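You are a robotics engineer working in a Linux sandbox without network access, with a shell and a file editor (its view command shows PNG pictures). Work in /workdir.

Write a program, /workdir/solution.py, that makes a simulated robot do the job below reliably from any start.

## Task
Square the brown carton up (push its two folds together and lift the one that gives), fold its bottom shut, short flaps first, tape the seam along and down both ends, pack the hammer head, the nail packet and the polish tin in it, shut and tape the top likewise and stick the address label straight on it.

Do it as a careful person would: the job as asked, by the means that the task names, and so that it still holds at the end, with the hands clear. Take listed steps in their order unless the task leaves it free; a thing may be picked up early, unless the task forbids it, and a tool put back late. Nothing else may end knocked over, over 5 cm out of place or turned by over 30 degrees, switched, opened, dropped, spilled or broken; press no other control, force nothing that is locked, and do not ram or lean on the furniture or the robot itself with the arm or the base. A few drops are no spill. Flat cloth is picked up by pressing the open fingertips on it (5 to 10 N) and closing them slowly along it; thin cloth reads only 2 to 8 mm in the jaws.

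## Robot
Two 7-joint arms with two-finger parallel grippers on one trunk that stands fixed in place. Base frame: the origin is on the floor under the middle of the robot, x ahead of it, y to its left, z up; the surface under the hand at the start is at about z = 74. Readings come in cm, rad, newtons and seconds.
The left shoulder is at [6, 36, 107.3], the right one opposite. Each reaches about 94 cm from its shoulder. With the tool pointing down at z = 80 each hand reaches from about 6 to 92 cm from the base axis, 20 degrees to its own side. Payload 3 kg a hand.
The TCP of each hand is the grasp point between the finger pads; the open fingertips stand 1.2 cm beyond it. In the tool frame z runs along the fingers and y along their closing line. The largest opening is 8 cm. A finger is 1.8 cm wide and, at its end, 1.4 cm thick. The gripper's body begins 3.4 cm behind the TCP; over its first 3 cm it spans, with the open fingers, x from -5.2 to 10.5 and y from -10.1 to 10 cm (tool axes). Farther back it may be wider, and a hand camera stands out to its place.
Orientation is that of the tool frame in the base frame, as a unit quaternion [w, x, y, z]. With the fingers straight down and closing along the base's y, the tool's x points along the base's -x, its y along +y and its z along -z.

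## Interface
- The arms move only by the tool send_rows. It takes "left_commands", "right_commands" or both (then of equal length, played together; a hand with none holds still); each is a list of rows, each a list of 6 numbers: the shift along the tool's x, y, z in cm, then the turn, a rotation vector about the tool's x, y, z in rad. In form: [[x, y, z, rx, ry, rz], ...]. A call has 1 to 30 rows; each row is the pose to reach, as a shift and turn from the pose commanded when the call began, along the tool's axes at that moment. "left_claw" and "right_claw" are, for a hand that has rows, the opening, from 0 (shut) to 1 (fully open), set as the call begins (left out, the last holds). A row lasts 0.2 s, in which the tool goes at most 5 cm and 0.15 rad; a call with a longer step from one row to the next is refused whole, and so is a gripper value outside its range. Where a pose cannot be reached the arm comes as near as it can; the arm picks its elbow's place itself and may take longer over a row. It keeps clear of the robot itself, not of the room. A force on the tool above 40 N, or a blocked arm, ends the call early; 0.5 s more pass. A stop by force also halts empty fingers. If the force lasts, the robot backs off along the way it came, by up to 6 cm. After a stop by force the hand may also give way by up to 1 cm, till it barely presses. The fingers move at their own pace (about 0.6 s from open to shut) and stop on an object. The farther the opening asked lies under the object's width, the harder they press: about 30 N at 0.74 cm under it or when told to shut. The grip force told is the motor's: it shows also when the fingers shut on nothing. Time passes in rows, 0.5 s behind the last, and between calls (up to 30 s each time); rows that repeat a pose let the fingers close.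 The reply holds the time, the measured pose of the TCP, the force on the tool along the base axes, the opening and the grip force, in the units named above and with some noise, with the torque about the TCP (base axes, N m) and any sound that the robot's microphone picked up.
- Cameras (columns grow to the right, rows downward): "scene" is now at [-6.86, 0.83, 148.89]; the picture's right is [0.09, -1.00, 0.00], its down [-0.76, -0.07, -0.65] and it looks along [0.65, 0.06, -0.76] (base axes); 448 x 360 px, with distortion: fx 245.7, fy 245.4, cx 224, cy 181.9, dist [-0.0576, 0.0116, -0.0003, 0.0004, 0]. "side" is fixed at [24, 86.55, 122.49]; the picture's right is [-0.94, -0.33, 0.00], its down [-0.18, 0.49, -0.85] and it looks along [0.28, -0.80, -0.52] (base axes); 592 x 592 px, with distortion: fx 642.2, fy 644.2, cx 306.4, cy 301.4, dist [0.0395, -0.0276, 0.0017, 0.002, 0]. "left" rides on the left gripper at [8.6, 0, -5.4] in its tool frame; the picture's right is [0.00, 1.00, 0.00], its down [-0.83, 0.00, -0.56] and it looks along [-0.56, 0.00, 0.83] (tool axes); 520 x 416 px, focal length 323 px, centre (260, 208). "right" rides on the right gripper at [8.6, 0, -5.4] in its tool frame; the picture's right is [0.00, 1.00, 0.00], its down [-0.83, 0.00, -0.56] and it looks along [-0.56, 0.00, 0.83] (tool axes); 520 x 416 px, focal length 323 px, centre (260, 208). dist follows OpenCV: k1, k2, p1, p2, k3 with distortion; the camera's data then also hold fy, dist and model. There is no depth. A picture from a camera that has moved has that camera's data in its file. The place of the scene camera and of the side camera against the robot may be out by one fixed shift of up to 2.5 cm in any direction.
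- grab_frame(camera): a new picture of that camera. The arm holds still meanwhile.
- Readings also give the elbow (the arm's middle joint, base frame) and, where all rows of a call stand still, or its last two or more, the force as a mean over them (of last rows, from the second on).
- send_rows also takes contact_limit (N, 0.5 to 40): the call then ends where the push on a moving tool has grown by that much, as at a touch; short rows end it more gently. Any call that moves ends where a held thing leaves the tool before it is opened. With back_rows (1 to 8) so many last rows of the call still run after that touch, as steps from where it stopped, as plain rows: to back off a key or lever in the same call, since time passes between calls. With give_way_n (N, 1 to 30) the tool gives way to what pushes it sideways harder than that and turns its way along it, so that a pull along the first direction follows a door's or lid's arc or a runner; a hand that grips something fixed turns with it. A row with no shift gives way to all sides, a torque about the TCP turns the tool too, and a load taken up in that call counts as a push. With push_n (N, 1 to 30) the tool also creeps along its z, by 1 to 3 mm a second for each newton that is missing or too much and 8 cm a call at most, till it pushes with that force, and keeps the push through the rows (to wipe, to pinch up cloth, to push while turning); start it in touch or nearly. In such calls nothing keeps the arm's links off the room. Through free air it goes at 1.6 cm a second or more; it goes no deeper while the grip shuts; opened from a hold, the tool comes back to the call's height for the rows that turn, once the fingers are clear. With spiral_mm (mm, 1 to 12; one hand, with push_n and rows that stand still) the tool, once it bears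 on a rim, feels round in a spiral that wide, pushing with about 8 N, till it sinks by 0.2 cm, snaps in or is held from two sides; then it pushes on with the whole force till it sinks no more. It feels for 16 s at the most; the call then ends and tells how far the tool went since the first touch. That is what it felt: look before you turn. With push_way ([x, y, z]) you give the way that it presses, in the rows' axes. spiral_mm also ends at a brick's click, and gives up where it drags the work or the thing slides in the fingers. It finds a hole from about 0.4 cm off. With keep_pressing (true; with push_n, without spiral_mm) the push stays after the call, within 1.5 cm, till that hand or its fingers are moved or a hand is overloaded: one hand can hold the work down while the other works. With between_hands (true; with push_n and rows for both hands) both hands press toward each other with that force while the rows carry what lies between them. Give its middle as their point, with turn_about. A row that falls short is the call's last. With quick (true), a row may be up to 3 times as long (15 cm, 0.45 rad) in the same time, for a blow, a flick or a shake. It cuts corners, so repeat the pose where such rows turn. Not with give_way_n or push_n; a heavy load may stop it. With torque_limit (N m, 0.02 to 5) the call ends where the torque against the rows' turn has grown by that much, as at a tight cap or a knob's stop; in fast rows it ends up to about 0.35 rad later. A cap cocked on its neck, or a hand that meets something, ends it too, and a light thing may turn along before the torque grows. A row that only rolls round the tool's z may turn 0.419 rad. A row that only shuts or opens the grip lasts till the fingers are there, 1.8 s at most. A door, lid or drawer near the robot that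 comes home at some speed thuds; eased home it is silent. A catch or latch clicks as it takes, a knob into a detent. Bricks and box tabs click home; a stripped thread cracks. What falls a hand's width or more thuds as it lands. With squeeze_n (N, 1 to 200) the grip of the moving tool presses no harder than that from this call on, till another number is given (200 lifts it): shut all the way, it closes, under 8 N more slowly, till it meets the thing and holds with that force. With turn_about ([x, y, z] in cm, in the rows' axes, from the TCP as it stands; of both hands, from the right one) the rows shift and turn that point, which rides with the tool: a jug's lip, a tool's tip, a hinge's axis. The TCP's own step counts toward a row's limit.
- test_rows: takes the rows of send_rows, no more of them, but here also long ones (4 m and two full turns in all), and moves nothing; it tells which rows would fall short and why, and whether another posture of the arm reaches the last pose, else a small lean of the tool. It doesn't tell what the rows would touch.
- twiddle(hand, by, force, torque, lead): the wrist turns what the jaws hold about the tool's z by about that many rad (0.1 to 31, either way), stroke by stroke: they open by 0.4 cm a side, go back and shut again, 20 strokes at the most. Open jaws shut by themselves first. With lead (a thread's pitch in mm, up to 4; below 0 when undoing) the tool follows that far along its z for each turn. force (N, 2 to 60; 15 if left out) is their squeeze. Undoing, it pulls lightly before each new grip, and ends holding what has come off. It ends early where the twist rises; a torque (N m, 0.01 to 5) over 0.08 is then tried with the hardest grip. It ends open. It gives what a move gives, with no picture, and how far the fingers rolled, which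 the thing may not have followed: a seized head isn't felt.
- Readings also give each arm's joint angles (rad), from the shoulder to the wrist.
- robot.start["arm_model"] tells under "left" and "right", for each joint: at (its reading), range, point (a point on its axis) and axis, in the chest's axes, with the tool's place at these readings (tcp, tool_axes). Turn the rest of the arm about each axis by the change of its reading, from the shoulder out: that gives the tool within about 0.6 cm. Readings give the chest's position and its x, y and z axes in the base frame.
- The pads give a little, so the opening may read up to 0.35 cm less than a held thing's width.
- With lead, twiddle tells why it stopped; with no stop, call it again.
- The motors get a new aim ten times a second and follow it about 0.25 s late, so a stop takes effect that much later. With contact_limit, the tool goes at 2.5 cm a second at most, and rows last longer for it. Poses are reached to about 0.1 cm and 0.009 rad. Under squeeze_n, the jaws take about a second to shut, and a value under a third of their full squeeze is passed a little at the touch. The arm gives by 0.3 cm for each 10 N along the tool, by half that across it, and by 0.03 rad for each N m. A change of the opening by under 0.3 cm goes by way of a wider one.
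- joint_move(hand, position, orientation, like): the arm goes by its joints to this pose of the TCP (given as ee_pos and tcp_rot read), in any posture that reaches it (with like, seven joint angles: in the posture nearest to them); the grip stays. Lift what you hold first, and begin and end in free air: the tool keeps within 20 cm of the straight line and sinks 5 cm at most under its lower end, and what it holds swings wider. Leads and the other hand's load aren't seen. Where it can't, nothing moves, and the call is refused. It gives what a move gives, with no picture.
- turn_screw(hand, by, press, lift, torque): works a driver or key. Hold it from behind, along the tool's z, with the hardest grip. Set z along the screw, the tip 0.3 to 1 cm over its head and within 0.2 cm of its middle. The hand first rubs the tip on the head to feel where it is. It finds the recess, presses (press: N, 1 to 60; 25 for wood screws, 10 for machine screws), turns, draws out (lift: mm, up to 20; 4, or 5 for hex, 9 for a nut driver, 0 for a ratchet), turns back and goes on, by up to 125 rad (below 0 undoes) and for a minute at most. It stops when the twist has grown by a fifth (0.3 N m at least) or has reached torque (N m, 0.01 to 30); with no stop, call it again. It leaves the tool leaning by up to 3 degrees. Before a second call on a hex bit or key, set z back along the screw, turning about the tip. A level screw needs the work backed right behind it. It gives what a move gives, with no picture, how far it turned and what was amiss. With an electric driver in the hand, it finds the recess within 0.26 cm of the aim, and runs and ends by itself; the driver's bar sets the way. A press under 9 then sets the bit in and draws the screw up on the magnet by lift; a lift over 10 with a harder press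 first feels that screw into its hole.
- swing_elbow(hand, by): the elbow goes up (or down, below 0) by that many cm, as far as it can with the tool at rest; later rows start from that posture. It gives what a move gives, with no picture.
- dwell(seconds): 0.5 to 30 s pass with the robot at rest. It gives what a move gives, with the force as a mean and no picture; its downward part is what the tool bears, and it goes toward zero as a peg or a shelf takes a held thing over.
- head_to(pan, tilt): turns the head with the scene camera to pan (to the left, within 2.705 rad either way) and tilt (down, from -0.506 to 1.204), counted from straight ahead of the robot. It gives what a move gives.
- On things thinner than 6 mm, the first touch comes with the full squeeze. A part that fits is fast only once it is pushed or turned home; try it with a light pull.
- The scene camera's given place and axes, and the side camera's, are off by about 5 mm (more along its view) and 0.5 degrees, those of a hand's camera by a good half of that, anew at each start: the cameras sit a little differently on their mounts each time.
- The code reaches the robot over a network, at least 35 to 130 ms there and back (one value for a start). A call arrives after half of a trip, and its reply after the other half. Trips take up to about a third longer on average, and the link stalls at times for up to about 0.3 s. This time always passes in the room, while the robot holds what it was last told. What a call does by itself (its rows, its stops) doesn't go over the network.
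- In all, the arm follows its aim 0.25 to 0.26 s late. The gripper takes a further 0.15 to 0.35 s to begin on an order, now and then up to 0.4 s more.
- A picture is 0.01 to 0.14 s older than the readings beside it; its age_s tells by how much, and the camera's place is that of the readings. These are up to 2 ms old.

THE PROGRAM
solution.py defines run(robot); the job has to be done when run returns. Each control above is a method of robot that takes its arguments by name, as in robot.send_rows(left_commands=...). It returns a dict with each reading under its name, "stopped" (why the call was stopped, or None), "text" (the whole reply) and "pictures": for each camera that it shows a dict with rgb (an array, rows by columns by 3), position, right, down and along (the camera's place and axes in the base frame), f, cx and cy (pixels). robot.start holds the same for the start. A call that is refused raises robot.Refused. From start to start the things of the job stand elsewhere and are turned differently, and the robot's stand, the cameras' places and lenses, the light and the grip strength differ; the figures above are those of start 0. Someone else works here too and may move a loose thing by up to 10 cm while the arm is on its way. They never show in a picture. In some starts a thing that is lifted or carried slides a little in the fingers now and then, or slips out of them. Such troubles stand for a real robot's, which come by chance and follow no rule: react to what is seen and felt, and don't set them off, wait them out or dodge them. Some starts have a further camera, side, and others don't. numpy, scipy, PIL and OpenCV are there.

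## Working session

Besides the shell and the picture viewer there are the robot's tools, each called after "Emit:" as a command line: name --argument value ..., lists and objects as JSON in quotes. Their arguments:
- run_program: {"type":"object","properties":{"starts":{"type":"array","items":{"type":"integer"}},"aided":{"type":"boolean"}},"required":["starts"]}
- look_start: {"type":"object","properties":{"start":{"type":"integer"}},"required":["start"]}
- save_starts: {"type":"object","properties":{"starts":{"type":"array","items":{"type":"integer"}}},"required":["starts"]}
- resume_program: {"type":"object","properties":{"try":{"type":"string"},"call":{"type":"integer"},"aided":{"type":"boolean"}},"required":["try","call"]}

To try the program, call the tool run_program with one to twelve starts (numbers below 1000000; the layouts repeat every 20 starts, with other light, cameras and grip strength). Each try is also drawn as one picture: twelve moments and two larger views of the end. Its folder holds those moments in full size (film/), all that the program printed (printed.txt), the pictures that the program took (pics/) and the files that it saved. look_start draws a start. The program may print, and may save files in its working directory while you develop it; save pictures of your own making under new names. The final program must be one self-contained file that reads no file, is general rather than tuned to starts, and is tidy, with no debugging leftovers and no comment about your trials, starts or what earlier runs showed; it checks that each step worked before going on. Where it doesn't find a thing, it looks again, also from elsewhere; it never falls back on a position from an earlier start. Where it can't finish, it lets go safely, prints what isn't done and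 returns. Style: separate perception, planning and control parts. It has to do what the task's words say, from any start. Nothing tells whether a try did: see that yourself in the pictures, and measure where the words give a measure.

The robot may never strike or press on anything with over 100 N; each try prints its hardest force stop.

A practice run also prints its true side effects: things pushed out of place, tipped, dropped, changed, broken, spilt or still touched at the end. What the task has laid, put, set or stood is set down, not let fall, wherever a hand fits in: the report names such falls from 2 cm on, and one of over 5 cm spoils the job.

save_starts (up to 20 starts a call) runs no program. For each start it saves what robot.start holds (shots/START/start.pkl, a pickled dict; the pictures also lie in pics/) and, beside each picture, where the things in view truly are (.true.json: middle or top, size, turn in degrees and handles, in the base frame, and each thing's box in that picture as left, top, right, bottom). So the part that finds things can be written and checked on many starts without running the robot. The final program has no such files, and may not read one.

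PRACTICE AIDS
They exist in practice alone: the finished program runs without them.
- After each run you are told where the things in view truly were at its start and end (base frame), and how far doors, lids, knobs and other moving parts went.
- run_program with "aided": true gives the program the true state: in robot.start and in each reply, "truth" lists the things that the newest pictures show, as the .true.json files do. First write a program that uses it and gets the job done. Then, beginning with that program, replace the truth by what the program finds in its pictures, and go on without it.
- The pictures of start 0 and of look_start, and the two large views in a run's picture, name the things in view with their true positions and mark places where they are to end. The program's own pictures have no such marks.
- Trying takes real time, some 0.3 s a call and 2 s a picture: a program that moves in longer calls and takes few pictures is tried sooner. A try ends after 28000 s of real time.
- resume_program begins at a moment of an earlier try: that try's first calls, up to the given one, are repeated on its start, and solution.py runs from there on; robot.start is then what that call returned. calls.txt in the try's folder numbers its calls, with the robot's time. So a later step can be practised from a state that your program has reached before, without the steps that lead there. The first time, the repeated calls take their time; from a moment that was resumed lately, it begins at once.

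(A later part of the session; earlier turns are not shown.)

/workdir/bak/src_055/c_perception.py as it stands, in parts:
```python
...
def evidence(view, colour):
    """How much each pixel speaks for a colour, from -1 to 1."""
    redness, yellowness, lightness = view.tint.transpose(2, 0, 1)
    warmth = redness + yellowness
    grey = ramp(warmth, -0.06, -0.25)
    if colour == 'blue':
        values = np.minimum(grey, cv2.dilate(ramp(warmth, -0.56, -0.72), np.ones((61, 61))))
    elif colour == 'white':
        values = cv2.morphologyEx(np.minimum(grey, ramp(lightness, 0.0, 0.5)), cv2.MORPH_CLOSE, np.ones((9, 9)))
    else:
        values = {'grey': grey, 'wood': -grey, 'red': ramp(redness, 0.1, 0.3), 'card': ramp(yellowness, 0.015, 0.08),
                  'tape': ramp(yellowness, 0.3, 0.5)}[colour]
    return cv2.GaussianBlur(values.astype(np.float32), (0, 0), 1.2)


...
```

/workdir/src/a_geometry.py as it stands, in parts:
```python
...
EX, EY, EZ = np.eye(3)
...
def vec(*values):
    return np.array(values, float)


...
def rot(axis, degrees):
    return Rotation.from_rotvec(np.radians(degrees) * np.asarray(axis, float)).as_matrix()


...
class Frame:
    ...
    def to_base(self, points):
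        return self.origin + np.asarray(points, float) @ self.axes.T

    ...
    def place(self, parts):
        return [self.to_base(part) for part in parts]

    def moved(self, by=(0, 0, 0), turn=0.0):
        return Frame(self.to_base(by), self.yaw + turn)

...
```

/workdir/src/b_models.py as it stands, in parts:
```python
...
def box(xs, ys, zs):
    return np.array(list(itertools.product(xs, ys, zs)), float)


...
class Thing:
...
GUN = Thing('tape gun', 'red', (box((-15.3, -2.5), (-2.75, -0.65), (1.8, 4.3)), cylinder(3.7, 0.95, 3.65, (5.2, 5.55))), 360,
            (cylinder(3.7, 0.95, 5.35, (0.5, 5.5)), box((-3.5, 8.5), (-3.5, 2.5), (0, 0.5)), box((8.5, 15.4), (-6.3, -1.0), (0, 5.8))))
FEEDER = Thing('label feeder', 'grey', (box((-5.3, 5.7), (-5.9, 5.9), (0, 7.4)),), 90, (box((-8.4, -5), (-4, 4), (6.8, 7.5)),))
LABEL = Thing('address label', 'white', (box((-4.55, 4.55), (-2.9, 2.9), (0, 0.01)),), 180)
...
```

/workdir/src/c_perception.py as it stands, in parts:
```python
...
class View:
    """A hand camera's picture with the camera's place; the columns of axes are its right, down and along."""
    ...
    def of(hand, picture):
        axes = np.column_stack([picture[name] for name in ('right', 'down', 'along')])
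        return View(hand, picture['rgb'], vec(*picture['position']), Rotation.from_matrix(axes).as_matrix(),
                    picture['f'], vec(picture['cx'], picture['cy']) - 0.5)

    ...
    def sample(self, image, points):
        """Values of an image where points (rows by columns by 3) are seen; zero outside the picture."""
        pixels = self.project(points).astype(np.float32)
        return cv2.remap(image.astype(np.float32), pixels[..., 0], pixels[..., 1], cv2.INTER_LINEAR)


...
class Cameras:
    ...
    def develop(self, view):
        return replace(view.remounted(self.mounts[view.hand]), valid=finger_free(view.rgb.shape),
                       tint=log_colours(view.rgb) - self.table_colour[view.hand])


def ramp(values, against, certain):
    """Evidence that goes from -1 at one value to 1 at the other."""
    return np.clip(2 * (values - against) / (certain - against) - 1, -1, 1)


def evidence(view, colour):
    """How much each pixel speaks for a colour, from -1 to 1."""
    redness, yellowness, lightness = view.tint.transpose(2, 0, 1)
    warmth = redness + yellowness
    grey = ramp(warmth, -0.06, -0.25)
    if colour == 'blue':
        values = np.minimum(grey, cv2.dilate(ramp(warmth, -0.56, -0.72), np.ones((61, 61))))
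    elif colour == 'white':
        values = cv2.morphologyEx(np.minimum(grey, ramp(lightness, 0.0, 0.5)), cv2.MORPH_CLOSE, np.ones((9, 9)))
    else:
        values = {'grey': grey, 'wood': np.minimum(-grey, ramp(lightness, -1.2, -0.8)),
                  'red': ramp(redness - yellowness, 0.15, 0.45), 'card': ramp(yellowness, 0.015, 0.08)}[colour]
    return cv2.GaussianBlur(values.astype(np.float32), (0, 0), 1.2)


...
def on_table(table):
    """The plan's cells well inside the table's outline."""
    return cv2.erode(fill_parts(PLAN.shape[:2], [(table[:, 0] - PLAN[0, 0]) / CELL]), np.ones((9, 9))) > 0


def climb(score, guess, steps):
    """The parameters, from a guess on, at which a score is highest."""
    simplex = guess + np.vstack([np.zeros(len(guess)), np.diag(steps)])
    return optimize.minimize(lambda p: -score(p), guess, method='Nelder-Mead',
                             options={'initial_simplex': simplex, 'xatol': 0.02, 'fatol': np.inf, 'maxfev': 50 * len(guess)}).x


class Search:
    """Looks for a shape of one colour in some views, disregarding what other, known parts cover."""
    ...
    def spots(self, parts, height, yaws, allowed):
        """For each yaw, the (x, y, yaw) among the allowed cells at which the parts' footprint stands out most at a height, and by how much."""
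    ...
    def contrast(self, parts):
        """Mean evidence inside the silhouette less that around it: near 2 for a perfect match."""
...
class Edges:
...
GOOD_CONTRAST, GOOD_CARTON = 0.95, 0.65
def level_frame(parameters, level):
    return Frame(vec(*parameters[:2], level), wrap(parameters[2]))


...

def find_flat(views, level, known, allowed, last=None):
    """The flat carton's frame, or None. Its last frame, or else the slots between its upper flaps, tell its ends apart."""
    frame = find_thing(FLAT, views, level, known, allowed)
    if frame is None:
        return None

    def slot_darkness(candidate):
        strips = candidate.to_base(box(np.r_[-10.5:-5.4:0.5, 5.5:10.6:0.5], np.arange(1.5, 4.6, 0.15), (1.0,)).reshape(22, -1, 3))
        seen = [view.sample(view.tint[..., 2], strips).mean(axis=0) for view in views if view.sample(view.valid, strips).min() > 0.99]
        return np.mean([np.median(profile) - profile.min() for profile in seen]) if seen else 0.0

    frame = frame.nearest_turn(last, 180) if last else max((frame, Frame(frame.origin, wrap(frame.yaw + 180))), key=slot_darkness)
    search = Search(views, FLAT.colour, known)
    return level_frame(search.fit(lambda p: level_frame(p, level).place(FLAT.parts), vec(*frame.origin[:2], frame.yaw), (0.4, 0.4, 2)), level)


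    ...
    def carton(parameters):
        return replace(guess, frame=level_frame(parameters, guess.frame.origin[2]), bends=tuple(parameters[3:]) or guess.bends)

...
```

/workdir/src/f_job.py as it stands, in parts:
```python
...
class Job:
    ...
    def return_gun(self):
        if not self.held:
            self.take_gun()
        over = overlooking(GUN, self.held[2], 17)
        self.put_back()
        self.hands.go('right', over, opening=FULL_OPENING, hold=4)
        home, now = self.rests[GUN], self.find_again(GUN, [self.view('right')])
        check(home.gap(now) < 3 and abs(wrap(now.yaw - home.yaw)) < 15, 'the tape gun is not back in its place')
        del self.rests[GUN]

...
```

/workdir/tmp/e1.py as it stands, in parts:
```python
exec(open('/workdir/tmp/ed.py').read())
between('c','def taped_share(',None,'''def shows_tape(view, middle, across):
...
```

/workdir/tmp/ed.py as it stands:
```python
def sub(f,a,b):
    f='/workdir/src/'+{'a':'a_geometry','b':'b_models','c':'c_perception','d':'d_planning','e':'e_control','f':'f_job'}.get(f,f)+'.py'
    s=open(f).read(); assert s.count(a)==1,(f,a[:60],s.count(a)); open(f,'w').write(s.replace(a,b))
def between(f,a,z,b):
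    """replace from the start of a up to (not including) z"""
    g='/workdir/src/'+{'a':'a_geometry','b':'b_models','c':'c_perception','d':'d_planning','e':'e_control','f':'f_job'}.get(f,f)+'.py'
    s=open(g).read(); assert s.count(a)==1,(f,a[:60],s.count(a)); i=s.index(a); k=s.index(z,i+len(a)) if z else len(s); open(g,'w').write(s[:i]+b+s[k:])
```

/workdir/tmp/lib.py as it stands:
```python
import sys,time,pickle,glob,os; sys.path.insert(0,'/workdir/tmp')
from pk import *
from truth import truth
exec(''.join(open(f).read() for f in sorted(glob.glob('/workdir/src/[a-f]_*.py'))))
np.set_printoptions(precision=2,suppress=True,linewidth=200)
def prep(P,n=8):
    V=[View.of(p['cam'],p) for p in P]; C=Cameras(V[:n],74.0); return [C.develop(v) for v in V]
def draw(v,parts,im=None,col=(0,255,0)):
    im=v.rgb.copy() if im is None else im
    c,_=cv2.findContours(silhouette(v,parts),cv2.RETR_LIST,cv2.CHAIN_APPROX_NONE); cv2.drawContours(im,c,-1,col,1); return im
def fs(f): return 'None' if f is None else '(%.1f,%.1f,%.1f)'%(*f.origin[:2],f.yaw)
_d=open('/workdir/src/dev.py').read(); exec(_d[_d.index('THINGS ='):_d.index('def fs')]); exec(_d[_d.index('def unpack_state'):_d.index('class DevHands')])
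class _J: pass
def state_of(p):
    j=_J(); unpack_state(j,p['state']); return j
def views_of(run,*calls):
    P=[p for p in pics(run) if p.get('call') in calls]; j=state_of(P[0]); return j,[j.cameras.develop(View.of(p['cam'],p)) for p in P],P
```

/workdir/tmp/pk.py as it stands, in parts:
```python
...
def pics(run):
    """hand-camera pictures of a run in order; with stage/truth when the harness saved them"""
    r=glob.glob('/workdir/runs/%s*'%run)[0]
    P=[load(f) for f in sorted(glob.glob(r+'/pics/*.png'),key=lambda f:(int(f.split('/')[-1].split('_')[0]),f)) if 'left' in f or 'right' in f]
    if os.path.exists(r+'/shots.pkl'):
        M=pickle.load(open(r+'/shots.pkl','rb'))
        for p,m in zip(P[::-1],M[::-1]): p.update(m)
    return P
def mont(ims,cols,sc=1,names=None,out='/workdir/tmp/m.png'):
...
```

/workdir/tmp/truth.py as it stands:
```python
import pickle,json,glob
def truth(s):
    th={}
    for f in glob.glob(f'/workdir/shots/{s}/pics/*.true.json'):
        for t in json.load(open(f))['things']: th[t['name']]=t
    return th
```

View /workdir/tmp/m.png

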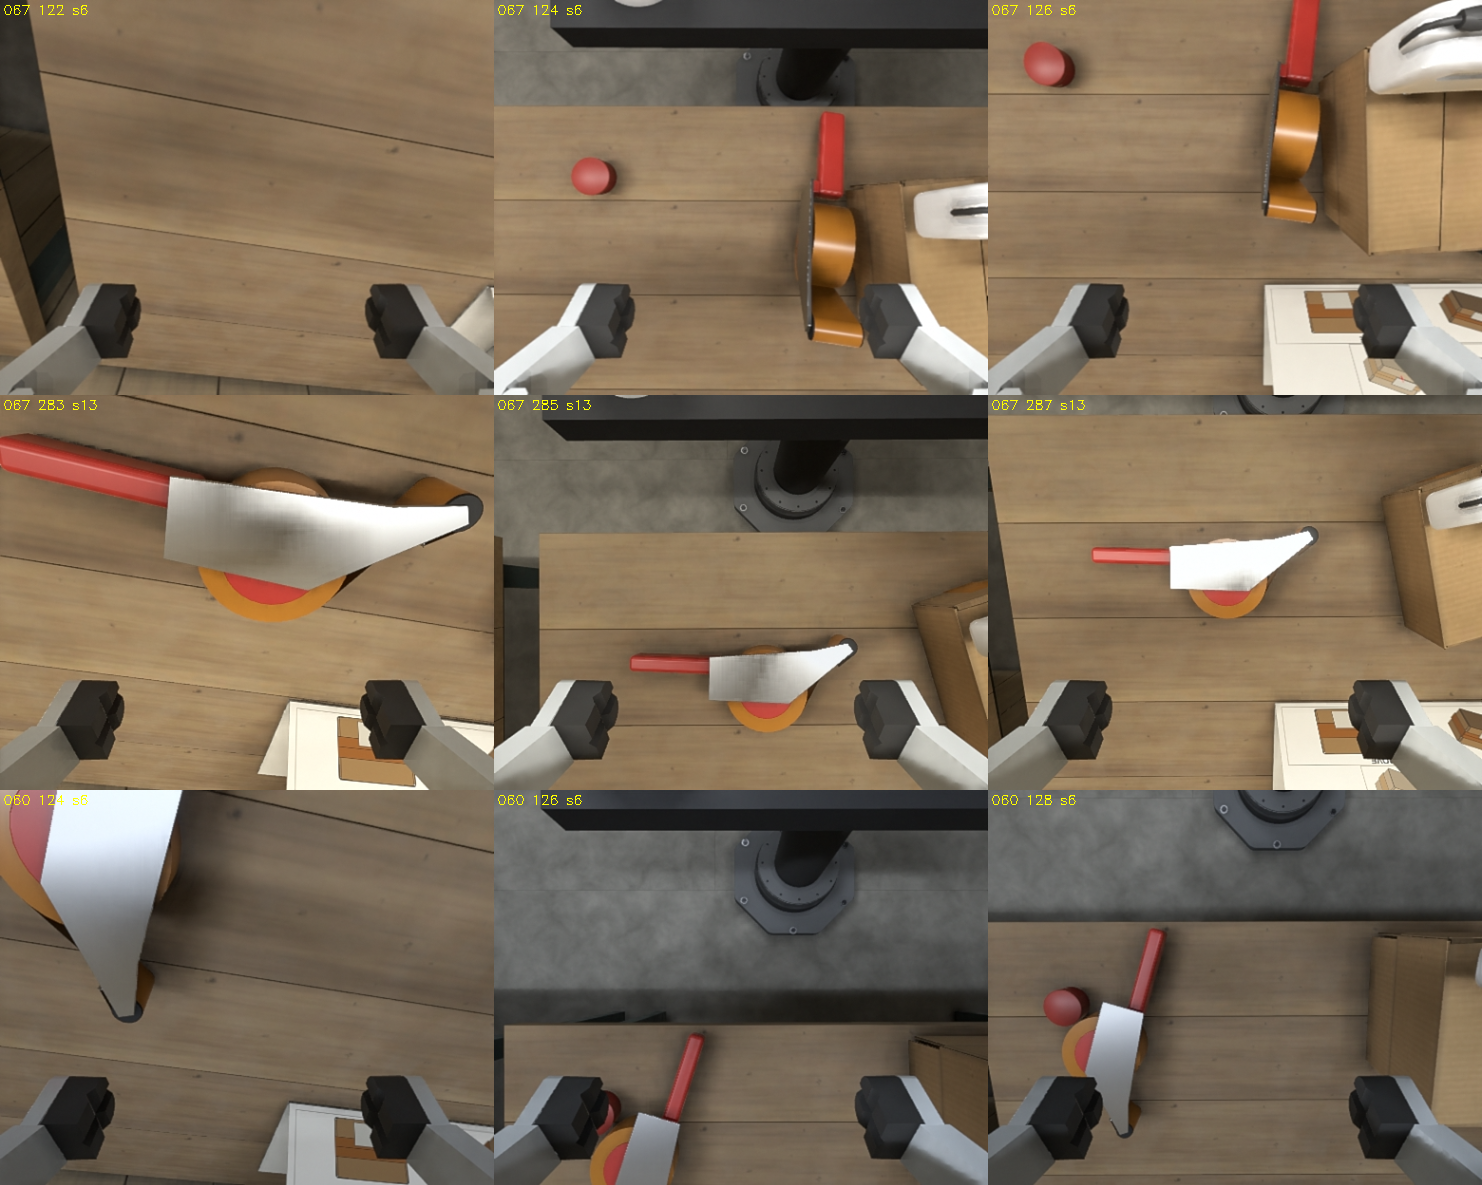

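```bash
cd /workdir; cat > tmp/n1.py <<'E'
exec(open('/workdir/tmp/lib.py').read())
for r in sorted(glob.glob('/workdir/runs/06[07]_*')+glob.glob('/workdir/runs/057_*')):
    if not os.path.exists(r+'/shots.pkl'): continue
    run=r.split('/')[-1]; P=[p for p in pics(run) if p.get('stage')=='s7']
    o=''
    for p in P[:4]:
        j=state_of(p); v=j.cameras.develop(View.of(p['cam'],p)); F=j.carton.frame
        pts=F.to_base(box(np.arange(-7,7.1,1),np.arange(-4.5,4.6,.5),(16.35,)).reshape(15,-1,3))
        L=v.sample(v.tint[...,2],pts); o+=' | %s %5.2f %5.2f %5.2f'%(p['cam'][0],*np.percentile(L,(10,50,90)))
    if o: print(run,o)
E
python tmp/n1.py
```

```text
057_start32  | l -0.73 -0.56 -0.51 | r -0.84 -0.35 -0.20
057_start38  | l -0.78 -0.59 -0.54 | r -0.76 -0.34 -0.19
057_start48  | l -0.79 -0.63 -0.56 | r -0.70 -0.31 -0.16
057_start53  | l -0.72 -0.54 -0.44 | r -0.82 -0.32 -0.15
057_start55  | l -0.92 -0.72 -0.63 | r -0.72 -0.23 -0.05
060_start95  | l  0.02  0.31  0.40 | r -0.06  0.08  0.29 | l -0.79 -0.60 -0.48 | r -0.78 -0.23 -0.07
060_start96  | l  0.03  0.31  0.41 | r -0.11  0.11  0.25 | l -0.88 -0.71 -0.56 | r -0.85 -0.35 -0.17
067_start102  | l  0.17  0.46  0.54 | r -0.04  0.14  0.30 | l -0.76 -0.58 -0.52 | r -0.74 -0.33 -0.19
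067_start109  | l  0.09  0.37  0.44 | r -0.02  0.14  0.32 | l -0.89 -0.67 -0.60 | r -0.74 -0.33 -0.20
067_start110  | l  0.07  0.34  0.50 | r -0.06  0.13  0.27 | l -0.89 -0.70 -0.63 | r -0.66 -0.38 -0.22
067_start111  | l  0.04  0.32  0.43 | r  0.01  0.20  0.34 | l -0.86 -0.71 -0.64 | r -0.72 -0.17 -0.01
067_start114  | l  0.14  0.41  0.49 | r -0.06  0.11  0.26 | l -0.79 -0.60 -0.53 | r -0.84 -0.36 -0.24
```

```bash
cd /workdir; cp -r src bak/src_068; cat > tmp/e2.py <<'E'
exec(open('/workdir/tmp/ed.py').read())
sub('b','''FEEDER = Thing(''','''

def tumbled_gun(roll, pitch):
    """The gun as it may lie after a fall, with the middle of its tape over the origin."""
    handle, hub, tape, plate, nose = (part @ (rot(EY, -pitch) @ rot(EX, roll)).T for part in GUN.bulk)
    origin = vec(*tape.mean(axis=0)[:2], np.vstack([handle, hub, tape])[:, 2].min())
    return replace(GUN, parts=(handle - origin, tape - origin), others=(plate - origin, nose - origin))


FLIPPED, ON_TAPE, ON_ROLLER = tumbled_gun(180, 3.5), tumbled_gun(-90, 21), tumbled_gun(90, 7)
GUN_RESTS = (GUN, FLIPPED, ON_TAPE, ON_ROLLER)
FEEDER = Thing(''')
sub('c',"""'card': ramp(yellowness, 0.015, 0.08)}[colour]""","""'card': ramp(yellowness, 0.015, 0.08),
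                  'any': ramp(np.hypot(redness, yellowness), 0.06, 0.18)}[colour]""")
sub('c','''def find_flat(''','''def find_dropped_gun(views, level, known, allowed):
    """Which way up the gun lies, and its frame, or None. Its red handle tells where it is, and its outline the rest."""
    red, outline = Search(views, 'red', known), Search(views, 'any', known)

    def score(rest, parameters):
        parts = level_frame(parameters, level).place(rest.bulk)
        return red.score(parts[:1]) + outline.score(parts)

    def fit(rest, handle):
        guess = vec(*handle.to_base(-rest.parts[0].mean(axis=0))[:2], handle.yaw)
        return rest, climb(lambda p: score(rest, p), guess, (1, 1, 5))

    spot, _ = max(red.spots([GUN.parts[0] - GUN.parts[0].mean(axis=0)], level + 3, range(0, 180, 6), allowed), key=lambda spot: spot[1])
    fits = [fit(rest, level_frame(spot, level).moved(turn=turn)) for rest in GUN_RESTS for turn in (0, 180)]
    find_dropped_gun.scores = [round(score(*f)) for f in fits]
    rest, found = max(fits, key=lambda fitted: score(*fitted))
    frame = level_frame(found, level)
    find_dropped_gun.contrast = red.contrast(frame.place(rest.parts[:1])), outline.contrast(frame.place(rest.bulk))
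    return (rest, frame) if red.contrast(frame.place(rest.parts[:1])) > GOOD_CONTRAST else None


def find_flat(''')
E
python tmp/e2.py; cat > tmp/n2.py <<'E'
exec(open('/workdir/tmp/lib.py').read())
ims=[]
for r,calls in (('067_start107',(124,126,128,130)),('067_start109',(285,287,289,291)),('060_start90',(126,128,130,132)),('067_start109',(2,3,5,6,8,9,11,12))):
    P=[p for p in pics(r) if p.get('call') in calls]; S=[p for p in pics(r) if p.get('call',0)>=max(calls[0],30)][0]; j=state_of(S); V=[j.cameras.develop(View.of(p['cam'],p)) for p in P]
    known=[p for t,F in j.places.items() if t.name!='tape gun' for p in F.place(t.bulk)]+(j.carton.bulk if j.carton else [])
    t=time.time(); f=find_dropped_gun(V,74,known,on_table(j.table)); print(r,f and (GUN_RESTS.index(f[0]),fs(f[1])),find_dropped_gun.scores,np.round(find_dropped_gun.contrast,2),'%.1fs'%(time.time()-t))
    if f: ims+=[draw(v,f[1].place(f[0].bulk)) for v in V if v.hand=='right'][:4]
mont(ims,4,0.8)
E
python tmp/n2.py
```

```text
067_start107 (2, '(48.2,-8.3,-3.4)') [22665, 23512, 27093, 19819, 25097, 27306, 26152, 24892] [1.53 1.11] 1.7s
067_start109 (1, '(55.2,-16.7,87.8)') [17585, 2516, 39790, -480, 21934, 3923, 28471, 4635] [1.4  1.59] 1.5s
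060_start90 (0, '(45.4,-26.5,162.3)') [46148, 16023, 40025, 24886, 37794, 22400, 37136, 21256] [1.65 0.69] 1.8s
067_start109 (0, '(57.4,-16.6,10.4)') [46115, 15964, 20561, 18501, 20012, 17316, 30477, 15643] [1.74 1.49] 3.2s
```

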